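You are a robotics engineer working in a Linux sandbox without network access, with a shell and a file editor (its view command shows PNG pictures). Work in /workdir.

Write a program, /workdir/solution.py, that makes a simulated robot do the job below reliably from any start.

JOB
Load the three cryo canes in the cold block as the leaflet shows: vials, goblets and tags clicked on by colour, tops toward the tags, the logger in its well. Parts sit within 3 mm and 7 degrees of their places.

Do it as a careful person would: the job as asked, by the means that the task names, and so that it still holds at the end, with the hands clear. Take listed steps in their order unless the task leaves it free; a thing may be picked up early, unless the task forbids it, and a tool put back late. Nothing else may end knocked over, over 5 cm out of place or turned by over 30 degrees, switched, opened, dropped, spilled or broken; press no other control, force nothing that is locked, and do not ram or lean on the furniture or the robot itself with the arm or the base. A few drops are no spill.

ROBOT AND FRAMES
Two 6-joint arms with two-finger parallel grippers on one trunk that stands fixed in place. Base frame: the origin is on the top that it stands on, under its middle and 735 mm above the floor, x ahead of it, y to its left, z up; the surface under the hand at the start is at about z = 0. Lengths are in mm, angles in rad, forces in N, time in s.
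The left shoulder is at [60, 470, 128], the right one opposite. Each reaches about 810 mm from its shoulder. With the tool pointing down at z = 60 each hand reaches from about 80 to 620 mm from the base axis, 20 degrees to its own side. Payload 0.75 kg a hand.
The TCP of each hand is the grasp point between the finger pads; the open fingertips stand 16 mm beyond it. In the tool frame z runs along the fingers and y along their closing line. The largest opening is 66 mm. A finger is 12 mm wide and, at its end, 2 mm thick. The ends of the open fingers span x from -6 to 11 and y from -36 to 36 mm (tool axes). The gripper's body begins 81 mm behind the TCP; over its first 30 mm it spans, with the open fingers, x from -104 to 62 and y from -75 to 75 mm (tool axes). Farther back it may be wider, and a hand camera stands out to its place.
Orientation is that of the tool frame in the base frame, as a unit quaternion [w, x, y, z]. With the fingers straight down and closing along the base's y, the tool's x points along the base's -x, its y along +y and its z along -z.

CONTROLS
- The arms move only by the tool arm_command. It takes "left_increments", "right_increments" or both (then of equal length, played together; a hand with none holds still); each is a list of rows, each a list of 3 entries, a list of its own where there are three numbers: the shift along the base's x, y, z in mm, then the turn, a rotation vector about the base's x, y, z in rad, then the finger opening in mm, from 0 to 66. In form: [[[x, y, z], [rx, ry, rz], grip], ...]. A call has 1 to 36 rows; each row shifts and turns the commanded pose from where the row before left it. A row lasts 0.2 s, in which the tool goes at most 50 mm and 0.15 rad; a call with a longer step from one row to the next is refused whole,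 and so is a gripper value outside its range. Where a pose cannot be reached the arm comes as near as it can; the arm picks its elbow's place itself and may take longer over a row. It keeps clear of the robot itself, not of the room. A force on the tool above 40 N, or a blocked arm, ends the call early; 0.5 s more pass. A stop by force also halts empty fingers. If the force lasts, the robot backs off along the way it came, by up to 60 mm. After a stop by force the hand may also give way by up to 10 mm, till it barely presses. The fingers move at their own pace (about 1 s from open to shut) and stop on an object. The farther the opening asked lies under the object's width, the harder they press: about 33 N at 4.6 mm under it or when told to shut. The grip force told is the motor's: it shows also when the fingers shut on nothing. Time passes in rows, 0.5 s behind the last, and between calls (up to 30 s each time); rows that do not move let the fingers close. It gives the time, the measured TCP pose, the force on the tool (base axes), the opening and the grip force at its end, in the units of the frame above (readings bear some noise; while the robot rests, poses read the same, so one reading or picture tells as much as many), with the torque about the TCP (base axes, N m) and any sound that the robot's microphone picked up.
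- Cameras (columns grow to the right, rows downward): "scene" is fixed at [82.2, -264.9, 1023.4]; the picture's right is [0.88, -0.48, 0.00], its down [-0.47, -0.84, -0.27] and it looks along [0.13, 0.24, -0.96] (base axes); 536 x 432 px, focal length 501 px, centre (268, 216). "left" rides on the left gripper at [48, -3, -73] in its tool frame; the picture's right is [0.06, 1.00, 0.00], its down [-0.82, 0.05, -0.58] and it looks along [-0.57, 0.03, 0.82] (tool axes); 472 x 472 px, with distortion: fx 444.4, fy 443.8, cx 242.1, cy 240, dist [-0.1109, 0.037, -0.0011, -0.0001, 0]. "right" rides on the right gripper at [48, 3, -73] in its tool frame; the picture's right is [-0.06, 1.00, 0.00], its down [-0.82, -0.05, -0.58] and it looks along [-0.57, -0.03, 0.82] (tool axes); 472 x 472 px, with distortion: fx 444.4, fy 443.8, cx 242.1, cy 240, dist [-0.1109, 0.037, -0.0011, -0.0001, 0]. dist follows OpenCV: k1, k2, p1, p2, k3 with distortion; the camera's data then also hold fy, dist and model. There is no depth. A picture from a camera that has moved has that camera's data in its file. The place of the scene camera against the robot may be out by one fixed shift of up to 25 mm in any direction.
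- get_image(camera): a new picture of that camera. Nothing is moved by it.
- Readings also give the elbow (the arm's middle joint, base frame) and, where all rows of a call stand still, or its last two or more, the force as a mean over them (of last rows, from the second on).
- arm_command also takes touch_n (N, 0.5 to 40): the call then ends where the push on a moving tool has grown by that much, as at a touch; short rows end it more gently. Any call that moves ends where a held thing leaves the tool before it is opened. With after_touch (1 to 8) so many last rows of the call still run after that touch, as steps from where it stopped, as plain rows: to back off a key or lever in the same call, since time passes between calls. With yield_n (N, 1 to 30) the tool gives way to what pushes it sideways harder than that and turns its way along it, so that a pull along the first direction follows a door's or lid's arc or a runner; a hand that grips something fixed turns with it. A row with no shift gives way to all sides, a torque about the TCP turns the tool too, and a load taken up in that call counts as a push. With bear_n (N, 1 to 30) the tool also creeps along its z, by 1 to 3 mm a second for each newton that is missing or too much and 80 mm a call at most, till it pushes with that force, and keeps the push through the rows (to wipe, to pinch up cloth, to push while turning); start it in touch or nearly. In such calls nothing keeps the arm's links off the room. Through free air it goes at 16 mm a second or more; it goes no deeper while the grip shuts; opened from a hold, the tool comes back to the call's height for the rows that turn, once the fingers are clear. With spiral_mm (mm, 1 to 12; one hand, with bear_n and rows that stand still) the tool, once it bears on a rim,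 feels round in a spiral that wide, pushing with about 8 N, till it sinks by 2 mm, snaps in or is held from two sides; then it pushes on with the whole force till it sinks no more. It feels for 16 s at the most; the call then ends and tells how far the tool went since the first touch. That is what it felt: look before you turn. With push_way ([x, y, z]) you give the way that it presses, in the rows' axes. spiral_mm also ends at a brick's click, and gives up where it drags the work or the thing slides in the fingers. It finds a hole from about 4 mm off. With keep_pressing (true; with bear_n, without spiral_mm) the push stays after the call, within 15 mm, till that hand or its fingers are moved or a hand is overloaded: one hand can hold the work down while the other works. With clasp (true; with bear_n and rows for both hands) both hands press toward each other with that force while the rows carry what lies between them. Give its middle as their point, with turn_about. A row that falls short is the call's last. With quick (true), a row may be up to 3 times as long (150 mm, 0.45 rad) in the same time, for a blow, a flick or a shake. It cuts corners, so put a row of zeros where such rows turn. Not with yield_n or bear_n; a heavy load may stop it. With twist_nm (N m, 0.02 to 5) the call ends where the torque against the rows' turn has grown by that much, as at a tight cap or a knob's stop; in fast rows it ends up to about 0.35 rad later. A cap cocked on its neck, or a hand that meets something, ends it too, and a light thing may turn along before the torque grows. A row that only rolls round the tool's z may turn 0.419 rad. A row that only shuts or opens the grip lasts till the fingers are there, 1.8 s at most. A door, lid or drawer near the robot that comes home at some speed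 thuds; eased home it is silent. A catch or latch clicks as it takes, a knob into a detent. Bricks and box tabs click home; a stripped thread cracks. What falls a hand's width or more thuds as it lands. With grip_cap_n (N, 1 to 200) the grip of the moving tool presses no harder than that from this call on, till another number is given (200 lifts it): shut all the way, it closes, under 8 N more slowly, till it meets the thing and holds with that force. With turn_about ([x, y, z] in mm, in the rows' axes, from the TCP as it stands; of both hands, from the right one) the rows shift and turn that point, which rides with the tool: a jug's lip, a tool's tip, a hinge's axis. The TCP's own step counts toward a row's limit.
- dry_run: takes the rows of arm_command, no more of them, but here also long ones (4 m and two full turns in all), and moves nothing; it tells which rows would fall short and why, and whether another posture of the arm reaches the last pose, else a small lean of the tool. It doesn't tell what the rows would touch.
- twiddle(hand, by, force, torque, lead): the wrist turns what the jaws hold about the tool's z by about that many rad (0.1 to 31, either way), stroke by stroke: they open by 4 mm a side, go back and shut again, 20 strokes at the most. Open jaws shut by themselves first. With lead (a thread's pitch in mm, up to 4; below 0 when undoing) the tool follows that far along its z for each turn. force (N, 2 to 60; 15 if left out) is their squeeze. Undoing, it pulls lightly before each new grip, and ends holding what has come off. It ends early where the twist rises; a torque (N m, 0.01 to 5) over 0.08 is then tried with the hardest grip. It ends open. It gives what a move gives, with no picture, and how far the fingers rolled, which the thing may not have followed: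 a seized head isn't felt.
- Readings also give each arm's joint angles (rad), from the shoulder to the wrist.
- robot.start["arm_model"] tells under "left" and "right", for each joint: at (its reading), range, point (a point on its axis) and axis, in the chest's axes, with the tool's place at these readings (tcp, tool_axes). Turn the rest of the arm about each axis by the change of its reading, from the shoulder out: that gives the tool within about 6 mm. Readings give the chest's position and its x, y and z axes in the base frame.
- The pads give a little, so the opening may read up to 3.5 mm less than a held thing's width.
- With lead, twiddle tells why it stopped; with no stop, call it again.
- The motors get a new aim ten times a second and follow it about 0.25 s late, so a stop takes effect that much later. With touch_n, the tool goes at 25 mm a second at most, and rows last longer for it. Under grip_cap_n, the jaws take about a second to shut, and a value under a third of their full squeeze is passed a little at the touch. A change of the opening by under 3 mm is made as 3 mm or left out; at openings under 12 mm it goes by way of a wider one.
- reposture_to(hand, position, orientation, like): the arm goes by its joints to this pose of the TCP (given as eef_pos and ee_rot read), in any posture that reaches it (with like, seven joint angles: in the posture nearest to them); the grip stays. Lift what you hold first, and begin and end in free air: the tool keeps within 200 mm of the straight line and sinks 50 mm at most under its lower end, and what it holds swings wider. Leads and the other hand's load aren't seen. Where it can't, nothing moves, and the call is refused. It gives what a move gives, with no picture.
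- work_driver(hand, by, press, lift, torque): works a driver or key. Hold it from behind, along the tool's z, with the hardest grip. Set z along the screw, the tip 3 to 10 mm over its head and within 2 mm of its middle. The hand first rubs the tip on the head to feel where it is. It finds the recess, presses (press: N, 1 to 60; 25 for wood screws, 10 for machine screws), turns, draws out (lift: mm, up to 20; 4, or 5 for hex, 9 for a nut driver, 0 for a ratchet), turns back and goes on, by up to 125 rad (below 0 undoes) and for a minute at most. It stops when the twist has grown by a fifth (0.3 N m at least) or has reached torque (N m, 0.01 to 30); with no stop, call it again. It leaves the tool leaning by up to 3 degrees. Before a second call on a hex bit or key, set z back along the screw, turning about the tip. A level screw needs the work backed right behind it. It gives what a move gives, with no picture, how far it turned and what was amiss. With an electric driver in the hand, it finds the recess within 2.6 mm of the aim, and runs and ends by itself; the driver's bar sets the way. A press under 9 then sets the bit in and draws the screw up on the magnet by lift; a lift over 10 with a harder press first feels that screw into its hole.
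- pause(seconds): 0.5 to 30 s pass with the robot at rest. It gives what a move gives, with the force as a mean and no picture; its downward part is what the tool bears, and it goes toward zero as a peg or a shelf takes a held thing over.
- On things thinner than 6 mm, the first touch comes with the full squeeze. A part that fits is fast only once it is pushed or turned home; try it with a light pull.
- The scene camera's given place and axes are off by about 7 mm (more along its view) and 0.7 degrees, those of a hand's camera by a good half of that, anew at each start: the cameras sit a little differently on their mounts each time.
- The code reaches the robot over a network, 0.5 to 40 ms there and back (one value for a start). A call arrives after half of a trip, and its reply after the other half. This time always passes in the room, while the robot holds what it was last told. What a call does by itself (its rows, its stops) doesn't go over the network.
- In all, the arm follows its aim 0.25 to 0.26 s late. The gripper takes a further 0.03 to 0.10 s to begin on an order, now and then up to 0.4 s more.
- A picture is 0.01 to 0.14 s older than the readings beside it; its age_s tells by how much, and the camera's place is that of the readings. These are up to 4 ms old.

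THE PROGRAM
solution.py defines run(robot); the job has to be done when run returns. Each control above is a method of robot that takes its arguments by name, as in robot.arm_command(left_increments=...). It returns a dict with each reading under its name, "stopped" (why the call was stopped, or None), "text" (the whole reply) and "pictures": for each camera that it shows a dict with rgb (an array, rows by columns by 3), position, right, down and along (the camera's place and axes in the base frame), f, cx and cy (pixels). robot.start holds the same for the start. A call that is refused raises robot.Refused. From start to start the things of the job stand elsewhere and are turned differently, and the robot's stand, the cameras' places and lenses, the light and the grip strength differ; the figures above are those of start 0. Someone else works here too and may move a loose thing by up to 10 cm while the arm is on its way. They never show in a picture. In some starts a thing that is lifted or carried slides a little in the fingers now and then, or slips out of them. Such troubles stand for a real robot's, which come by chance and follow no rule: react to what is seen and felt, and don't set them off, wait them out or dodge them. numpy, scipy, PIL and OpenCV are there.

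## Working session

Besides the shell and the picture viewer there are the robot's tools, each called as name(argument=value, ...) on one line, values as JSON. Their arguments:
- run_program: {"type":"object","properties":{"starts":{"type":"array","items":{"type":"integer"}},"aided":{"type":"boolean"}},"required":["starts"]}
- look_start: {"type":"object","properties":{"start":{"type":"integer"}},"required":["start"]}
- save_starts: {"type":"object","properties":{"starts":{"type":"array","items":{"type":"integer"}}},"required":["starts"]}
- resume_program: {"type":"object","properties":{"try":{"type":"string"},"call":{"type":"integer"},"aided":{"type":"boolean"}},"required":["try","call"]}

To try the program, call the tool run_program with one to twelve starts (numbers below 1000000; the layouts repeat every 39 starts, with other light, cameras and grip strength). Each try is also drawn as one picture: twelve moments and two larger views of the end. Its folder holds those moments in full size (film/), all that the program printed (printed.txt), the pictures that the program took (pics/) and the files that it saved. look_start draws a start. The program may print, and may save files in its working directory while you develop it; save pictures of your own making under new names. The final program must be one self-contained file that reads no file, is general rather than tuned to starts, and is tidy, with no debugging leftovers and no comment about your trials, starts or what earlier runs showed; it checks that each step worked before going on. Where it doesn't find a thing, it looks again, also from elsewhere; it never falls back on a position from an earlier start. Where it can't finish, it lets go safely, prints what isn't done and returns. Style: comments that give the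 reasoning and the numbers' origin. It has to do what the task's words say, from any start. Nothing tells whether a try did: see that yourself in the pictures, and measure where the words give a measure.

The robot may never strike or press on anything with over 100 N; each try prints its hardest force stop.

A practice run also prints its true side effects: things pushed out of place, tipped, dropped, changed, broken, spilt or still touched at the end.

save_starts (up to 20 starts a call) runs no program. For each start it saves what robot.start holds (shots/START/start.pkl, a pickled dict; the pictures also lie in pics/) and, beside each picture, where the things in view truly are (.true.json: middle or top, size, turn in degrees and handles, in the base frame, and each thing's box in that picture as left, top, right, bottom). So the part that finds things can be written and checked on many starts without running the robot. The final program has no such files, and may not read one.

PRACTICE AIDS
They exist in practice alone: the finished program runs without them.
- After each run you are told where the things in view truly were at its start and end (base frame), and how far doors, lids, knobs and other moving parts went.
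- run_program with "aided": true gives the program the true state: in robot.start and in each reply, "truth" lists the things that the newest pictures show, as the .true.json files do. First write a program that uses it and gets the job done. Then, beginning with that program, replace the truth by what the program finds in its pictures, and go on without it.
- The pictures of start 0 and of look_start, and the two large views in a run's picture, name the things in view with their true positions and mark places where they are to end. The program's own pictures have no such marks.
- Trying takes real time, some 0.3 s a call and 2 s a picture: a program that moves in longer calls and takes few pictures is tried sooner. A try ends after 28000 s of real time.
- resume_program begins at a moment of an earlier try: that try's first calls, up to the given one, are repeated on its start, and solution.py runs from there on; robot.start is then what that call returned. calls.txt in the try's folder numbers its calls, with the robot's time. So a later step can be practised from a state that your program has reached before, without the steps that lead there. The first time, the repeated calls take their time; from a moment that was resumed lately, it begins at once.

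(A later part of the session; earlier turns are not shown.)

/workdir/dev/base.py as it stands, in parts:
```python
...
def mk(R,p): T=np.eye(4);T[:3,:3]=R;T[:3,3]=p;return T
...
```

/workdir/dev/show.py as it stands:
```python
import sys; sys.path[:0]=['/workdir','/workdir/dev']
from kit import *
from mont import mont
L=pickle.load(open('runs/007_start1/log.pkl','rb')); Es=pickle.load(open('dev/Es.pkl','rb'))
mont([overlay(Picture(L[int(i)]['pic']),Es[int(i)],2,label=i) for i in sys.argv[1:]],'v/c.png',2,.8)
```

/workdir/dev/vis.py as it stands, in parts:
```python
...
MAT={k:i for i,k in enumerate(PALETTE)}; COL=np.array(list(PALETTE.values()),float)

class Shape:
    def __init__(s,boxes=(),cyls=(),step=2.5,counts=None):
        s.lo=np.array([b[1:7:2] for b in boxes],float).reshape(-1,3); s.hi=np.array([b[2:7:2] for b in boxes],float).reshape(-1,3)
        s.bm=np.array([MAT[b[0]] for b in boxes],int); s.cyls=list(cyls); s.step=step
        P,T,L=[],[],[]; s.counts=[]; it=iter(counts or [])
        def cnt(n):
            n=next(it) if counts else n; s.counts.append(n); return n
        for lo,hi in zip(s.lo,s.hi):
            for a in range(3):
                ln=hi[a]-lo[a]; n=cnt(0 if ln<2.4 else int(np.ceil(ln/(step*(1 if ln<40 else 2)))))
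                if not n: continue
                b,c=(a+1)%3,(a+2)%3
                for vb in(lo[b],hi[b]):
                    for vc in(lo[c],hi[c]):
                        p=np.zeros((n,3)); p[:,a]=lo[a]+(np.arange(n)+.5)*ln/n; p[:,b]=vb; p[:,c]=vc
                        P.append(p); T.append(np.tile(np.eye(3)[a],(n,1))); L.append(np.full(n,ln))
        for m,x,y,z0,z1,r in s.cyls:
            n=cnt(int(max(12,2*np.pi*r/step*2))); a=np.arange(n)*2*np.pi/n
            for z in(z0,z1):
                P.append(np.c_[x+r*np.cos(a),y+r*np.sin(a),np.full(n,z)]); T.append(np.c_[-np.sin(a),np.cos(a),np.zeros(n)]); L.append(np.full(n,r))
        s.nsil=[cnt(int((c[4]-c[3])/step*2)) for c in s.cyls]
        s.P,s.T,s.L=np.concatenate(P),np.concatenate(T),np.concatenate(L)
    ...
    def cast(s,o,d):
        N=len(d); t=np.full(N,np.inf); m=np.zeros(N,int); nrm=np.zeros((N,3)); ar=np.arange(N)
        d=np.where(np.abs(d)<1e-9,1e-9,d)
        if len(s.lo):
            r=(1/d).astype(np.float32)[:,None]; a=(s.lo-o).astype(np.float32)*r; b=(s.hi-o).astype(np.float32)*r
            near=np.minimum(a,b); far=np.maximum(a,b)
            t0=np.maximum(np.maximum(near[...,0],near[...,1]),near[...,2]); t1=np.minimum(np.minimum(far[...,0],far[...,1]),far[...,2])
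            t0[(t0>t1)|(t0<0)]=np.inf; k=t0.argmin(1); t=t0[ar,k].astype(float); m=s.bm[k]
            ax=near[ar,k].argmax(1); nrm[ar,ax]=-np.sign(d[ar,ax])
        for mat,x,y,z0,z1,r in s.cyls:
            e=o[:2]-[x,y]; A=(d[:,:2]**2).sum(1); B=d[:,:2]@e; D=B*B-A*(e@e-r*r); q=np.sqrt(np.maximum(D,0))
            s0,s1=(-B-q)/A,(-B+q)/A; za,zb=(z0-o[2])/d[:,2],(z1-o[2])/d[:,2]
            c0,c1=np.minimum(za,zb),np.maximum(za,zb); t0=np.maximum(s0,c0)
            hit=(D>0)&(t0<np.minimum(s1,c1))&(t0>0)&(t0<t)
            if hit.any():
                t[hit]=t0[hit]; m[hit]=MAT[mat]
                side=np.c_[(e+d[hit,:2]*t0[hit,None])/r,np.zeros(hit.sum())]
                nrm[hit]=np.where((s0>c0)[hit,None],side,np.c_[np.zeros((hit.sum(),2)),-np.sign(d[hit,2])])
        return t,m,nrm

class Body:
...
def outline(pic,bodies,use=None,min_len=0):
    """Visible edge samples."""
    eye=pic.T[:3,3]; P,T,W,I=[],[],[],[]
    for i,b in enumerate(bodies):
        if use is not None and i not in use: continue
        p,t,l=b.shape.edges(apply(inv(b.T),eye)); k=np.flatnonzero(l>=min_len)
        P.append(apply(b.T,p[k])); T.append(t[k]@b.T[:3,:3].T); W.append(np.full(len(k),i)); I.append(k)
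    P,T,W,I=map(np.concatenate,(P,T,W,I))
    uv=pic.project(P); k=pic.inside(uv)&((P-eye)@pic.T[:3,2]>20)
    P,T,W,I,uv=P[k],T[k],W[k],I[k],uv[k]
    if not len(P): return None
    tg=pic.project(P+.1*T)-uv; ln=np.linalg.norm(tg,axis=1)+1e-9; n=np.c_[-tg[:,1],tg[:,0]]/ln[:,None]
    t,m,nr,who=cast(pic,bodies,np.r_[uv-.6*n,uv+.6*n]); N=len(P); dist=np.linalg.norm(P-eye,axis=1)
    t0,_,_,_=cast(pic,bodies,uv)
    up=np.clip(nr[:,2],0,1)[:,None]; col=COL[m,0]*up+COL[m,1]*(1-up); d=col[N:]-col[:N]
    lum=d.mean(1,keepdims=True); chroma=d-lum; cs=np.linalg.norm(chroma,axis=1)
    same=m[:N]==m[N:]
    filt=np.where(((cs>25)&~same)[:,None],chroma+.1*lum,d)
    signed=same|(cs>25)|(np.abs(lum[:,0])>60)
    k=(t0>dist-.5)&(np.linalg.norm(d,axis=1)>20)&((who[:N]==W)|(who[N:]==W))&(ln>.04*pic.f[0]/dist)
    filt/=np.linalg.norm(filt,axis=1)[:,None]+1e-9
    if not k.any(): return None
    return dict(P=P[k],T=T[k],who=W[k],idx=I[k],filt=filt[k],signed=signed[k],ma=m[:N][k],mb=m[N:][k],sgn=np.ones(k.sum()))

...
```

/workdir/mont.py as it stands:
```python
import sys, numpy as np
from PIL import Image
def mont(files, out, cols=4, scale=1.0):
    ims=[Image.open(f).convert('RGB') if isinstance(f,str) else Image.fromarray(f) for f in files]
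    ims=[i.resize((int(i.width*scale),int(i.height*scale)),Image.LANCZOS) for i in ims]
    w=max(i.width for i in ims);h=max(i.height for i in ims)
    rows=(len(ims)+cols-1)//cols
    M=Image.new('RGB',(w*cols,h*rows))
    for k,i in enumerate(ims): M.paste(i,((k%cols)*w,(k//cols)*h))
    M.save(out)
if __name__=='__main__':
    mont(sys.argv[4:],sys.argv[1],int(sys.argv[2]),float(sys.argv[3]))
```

View /workdir/v/c.png

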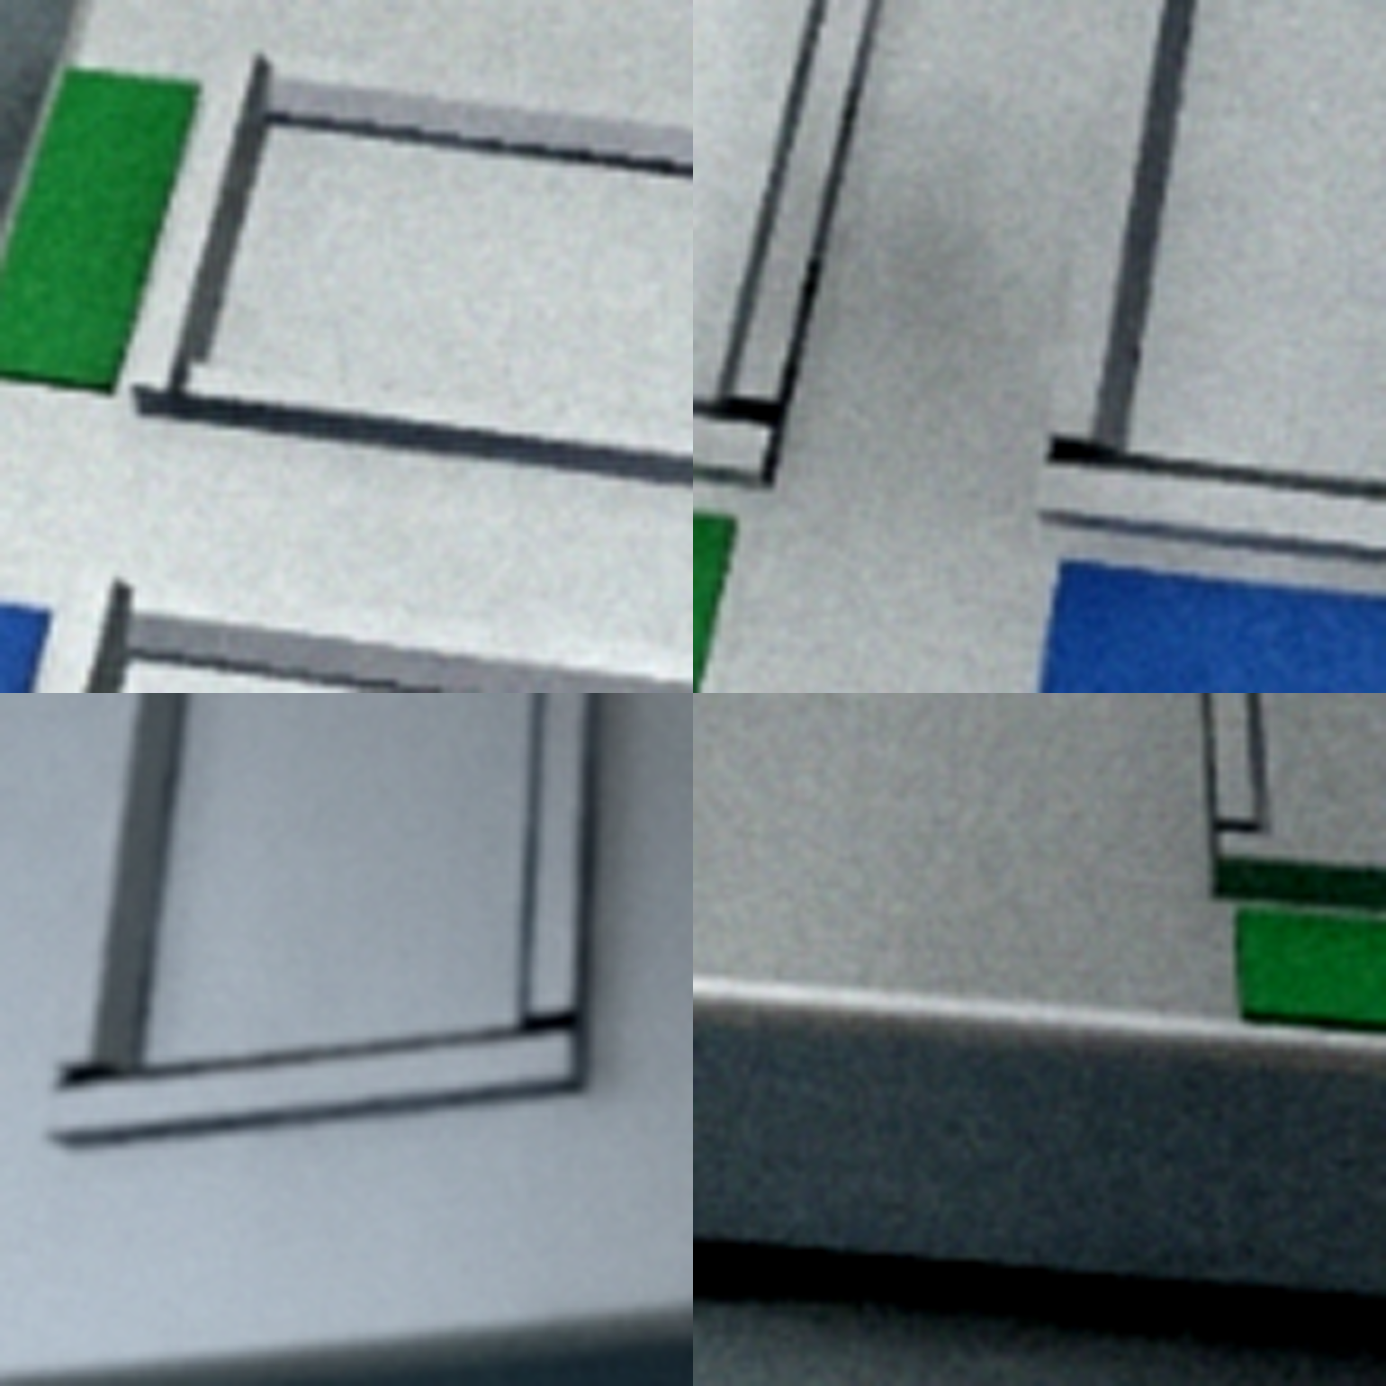

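```bash
cd /workdir; python3 - <<'E'
s=open('dev/vis.py').read()
a=s.index('class Shape:'); b=s.index("        for m,x,y,z0,z1,r in s.cyls:")
s=s[:a]+'''def box(mat,x0,x1,y0,y1,z0,z1,top=None):
    u0,u1,v0,v1=top or (x0,x1,y0,y1)
    x0,x1,u0,u1=(x0,x1,u0,u1) if x0<x1 else (x1,x0,u1,u0)
    y0,y1,v0,v1=(y0,y1,v0,v1) if y0<y1 else (y1,y0,v1,v0)
    return mat,np.array([[x0,y0,z0],[x1,y0,z0],[x1,y1,z0],[x0,y1,z0],[u0,v0,z1],[u1,v0,z1],[u1,v1,z1],[u0,v1,z1]],float)
BOX_EDGES=[(i,(i+1)%4) for i in range(4)]+[(4+i,4+(i+1)%4) for i in range(4)]+[(i,i+4) for i in range(4)]
class Shape:
    def __init__(s,boxes=(),cyls=(),step=2.5,counts=None):
        s.bm=np.array([MAT[b[0]] for b in boxes],int); s.cyls=list(cyls); s.step=step
        V=np.array([b[1] for b in boxes]).reshape(-1,8,3)
        n=np.cross(V[:,[1,2,3,0]]-V[:,:4],V[:,4:]-V[:,:4]); n/=np.linalg.norm(n,axis=2)[...,None]
        s.n=np.concatenate([n,np.tile([[0,0,-1.],[0,0,1]],(len(V),1,1))],1); s.d=(s.n*V[:,[0,1,2,3,0,4]]).sum(2)
        s.lo,s.hi=V.min(1),V.max(1)
        P,T,L=[],[],[]; s.counts=[]; it=iter(counts or [])
        def cnt(n):
            n=next(it) if counts else n; s.counts.append(n); return n
        for v in V:
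            for i,j in BOX_EDGES:
                ln=np.linalg.norm(v[j]-v[i]); n=cnt(0 if ln<2.4 else int(np.ceil(ln/(step*(1 if ln<40 else 2)))))
                if n: P.append(v[i]+(np.arange(n)[:,None]+.5)/n*(v[j]-v[i])); T.append(np.tile((v[j]-v[i])/ln,(n,1))); L.append(np.full(n,ln))
'''+s[b:]
a=s.index("        if len(s.lo):"); b=s.index("        for mat,x,y,z0,z1,r in s.cyls:")
s=s[:a]+'''        if len(s.lo):
            mid,rad=(s.lo+s.hi)/2-o,np.linalg.norm(s.hi-s.lo,axis=1)/2
            i,k=np.nonzero((mid**2).sum(1)-(d@mid.T)**2<rad**2)
            den=np.einsum('nfc,nc->nf',s.n[k],d[i]); den[np.abs(den)<1e-9]=1e-9; tt=(s.d-s.n@o)[k]/den
            near=np.where(den<0,tt,-np.inf); f=near.argmax(1); t0=near.max(1)
            hit=np.flatnonzero((t0>0)&(t0<np.where(den>0,tt,np.inf).min(1))); hit=hit[np.argsort(-t0[hit])]
            t[i[hit]]=t0[hit]; m[i[hit]]=s.bm[k[hit]]; nrm[i[hit]]=s.n[k[hit],f[hit]]
'''+s[b:]
s=s.replace("up=np.clip(nr[:,2],0,1)[:,None];","up=(nr[:,2]>.9)[:,None]*1.;")
open('dev/vis.py','w').write(s)
E
cat > dev/kit.py <<'E'
from vis import *
P0=dict(bx0=183,bx1=323,by0=-140,by1=180,bz=30,l0=205,lp=36,lb=8.9,lt=10.1,lo=12.2,rh=2,ly0=-125.5,ly1=165.5,et=1.,eo=3.5,eh=3,
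 wx=308,wy=-105,wr=12.6,wi=10,wh=12,mx0=170,mx1=480,my0=-360,my1=400,ky0=171,ky1=179,kw=11,
 ra=235,rb=415,rlw=4,ry0=-285,ry1=-165,
 ct=1.5,cw=8.5,s0=98,sp=53,pd=17.5,pw=3,pi=6.9,pk=10,pt=8,ph=12,db=24.5,dt=26,dh=5,dl=5,sx=136,sr=2.85,sh=9.6,
 g0=60,g1=-69,gd=40,gb=60,gt=61,go=61.6,gi=6.9,gw=8.5,
 cy0=235,cy1=315,cx0=230,cp=42,cd=18,cl=3,ci=7,co=9.7,ch=6.5)
def kit_shape(p,counts=None):
    g=type('o',(),p); B=[box('mat',g.mx0,g.mx1,g.my0,g.my1,0,8),box('steel',g.bx0,g.bx1,g.by0,g.by1,8,g.bz)]
    for i,c in enumerate(('redc','bluec','greenc')):
        x=g.l0+g.lp*i; z=g.bz-.01
        for a in(-1,1):
            B.append(box('steel',x+a*g.lb,x+a*g.lo,g.ly0-g.et,g.ly1+g.et,z,z+g.rh,(x+a*g.lt,x+a*g.lo,g.ly0-g.et,g.ly1+g.et)))
            y=g.ly1 if a>0 else g.ly0
            B.append(box('steel',x-g.lo,x+g.lo,y,y+a*g.eo,z,z+g.eh,(x-g.lo,x+g.lo,y+a*g.et,y+a*g.eo)))
        B.append(box(c,x-g.kw,x+g.kw,g.ky0,g.ky1,g.bz,g.bz+.5))
    for x in(g.ra,g.rb): B.append(box('white',x-g.rlw,x+g.rlw,g.ry0,g.ry1,8,16))
    for i in range(5):
        for y in(g.cy0,g.cy1):
            for a in(-1,1):
                for b in(-1,1):
                    x=g.cx0+g.cp*i; B.append(box('white',x+b*g.ci,x+b*g.co,y+a*g.cd-g.cl,y+a*g.cd+g.cl,8,8+g.ch))
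    return Shape(B,[('steel',g.wx,g.wy,g.bz,g.bz+g.wh,g.wr),('hole',g.wx,g.wy,g.bz+g.wh-.1,g.bz+g.wh+.01,g.wi)],counts=counts)
def cane_shape(c,p,counts=None):
    g=type('o',(),p); B=[box(c,-145,145,-g.cw,g.cw,0,g.ct)]
    seats=[g.g0,g.g1] if c=='green' else [g.s0-g.sp*i for i in range(5)]
    pd,db,dt,do,pi,w=(g.gd,g.gb,g.gt,g.go,g.gi,g.gw) if c=='green' else (g.pd,g.db,g.dt,g.sp/2,g.pi,g.cw)
    for x in seats:
        for a in(-1,1):
            x0,x1=x+a*pd-g.pw,x+a*pd+g.pw
            for b in(-1,1):
                B+=[box(c,x0,x1,b*pi,b*w,g.ct-.01,g.pk),box(c,x0,x1,b*pi,b*w,g.pk,g.ph,(x0,x1,b*(g.pt+w-g.cw),b*w))]
            B.append(box(c,x+a*db,x+a*do,-g.dl,g.dl,g.ct-.01,g.dh,(x+a*dt,x+a*do,-g.dl,g.dl)))
    return Shape(B,[(c,g.sx,0,g.ct,g.sh,g.sr)],counts=counts)
def world(p,counts=None,dy=0):
    c=counts or [None]*4
    return [Body(kit_shape(p,c[0]),mk(np.eye(3),[0,dy,0]))]+[Body(cane_shape(n,p,c[i+1]),mk(np.eye(3),[325,y+dy,16])) for i,(n,y) in enumerate((('red',-225),('blue',-265),('green',-185)))]
E
python3 - <<'E'
import pickle
p,T=pickle.load(open('dev/ba.pkl','rb')); pickle.dump(({},T),open('dev/ba.pkl','wb'))
E
export OMP_NUM_THREADS=1 OPENBLAS_NUM_THREADS=1; time python3 dev/ba.py 8; python3 dev/show.py 23 27 43 83
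```

```text
0 0.784 1.52
1 0.859 0.35
2 0.877 0.44
3 0.881 0.25
4 0.882 0.17
5 0.881 0.09
6 0.883 0.07
7 0.883 0.08
bx0=183.77 bx1=321.99 by0=-138.89 by1=179.28 bz=30.28 l0=204.77 lp=36.17 lb=8.93 lt=10.35 lo=12.26 rh=2.69 ly0=-125.83 ly1=166.14 et=1.40 eo=3.32 eh=2.79 wx=307.97 wy=-104.98 wr=12.73 wi=10.22 wh=11.20 mx0=170.76 mx1=478.89 my0=-359.26 my1=398.65 ky0=170.89 ky1=178.92 kw=11.03 ra=235.00 rb=415.04 rlw=4.86 ry0=-284.69 ry1=-165.31 ct=1.66 cw=8.57 s0=98.12 sp=53.04 pd=17.51 pw=2.88 pi=6.77 pk=10.60 pt=7.73 ph=11.57 db=24.77 dt=25.89 dh=6.02 dl=5.14 sx=136.11 sr=2.86 sh=9.69 g0=60.07 g1=-67.99 gd=40.02 gb=60.38 gt=61.40 go=62.08 gi=6.78 gw=8.59 cy0=235.46 cy1=315.60 cx0=229.99 cp=42.10 cd=18.01 cl=2.90 ci=7.00 co=9.73 ch=6.91
{5: 0.87, 7: 0.96, 9: 0.89, 11: 0.92, 13: 0.93, 15: 0.92, 17: 0.89, 19: 0.94, 21: 0.82, 23: 0.76, 25: 0.8, 27: 0.77, 29: 0.9, 31: 0.89, 33: 0.89, 35: 0.94, 37: 0.93, 39: 0.92, 41: 0.95, 43: 0.84, 45: 0.79, 47: 0.74, 49: 0.9, 51: 0.97, 53: 0.97, 55: 0.96, 57: 0.94, 59: 0.92, 61: 0.97, 63: 0.95, 65: 0.9, 67: 0.9, 70: 0.78, 72: 0.7, 75: 0.93, 77: 0.95, 79: 0.9, 81: 0.99, 83: 0.93, 85: 0.89, 87: 0.91, 89: 0.81, 91: 0.87, 93: 0.88, 95: 0.84, 97: 0.82, 99: 0.75, 101: 0.78, 104: 0.86, 107: 0.91}
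real	1m11.592s
user	1m9.441s
sys	0m2.052s
```

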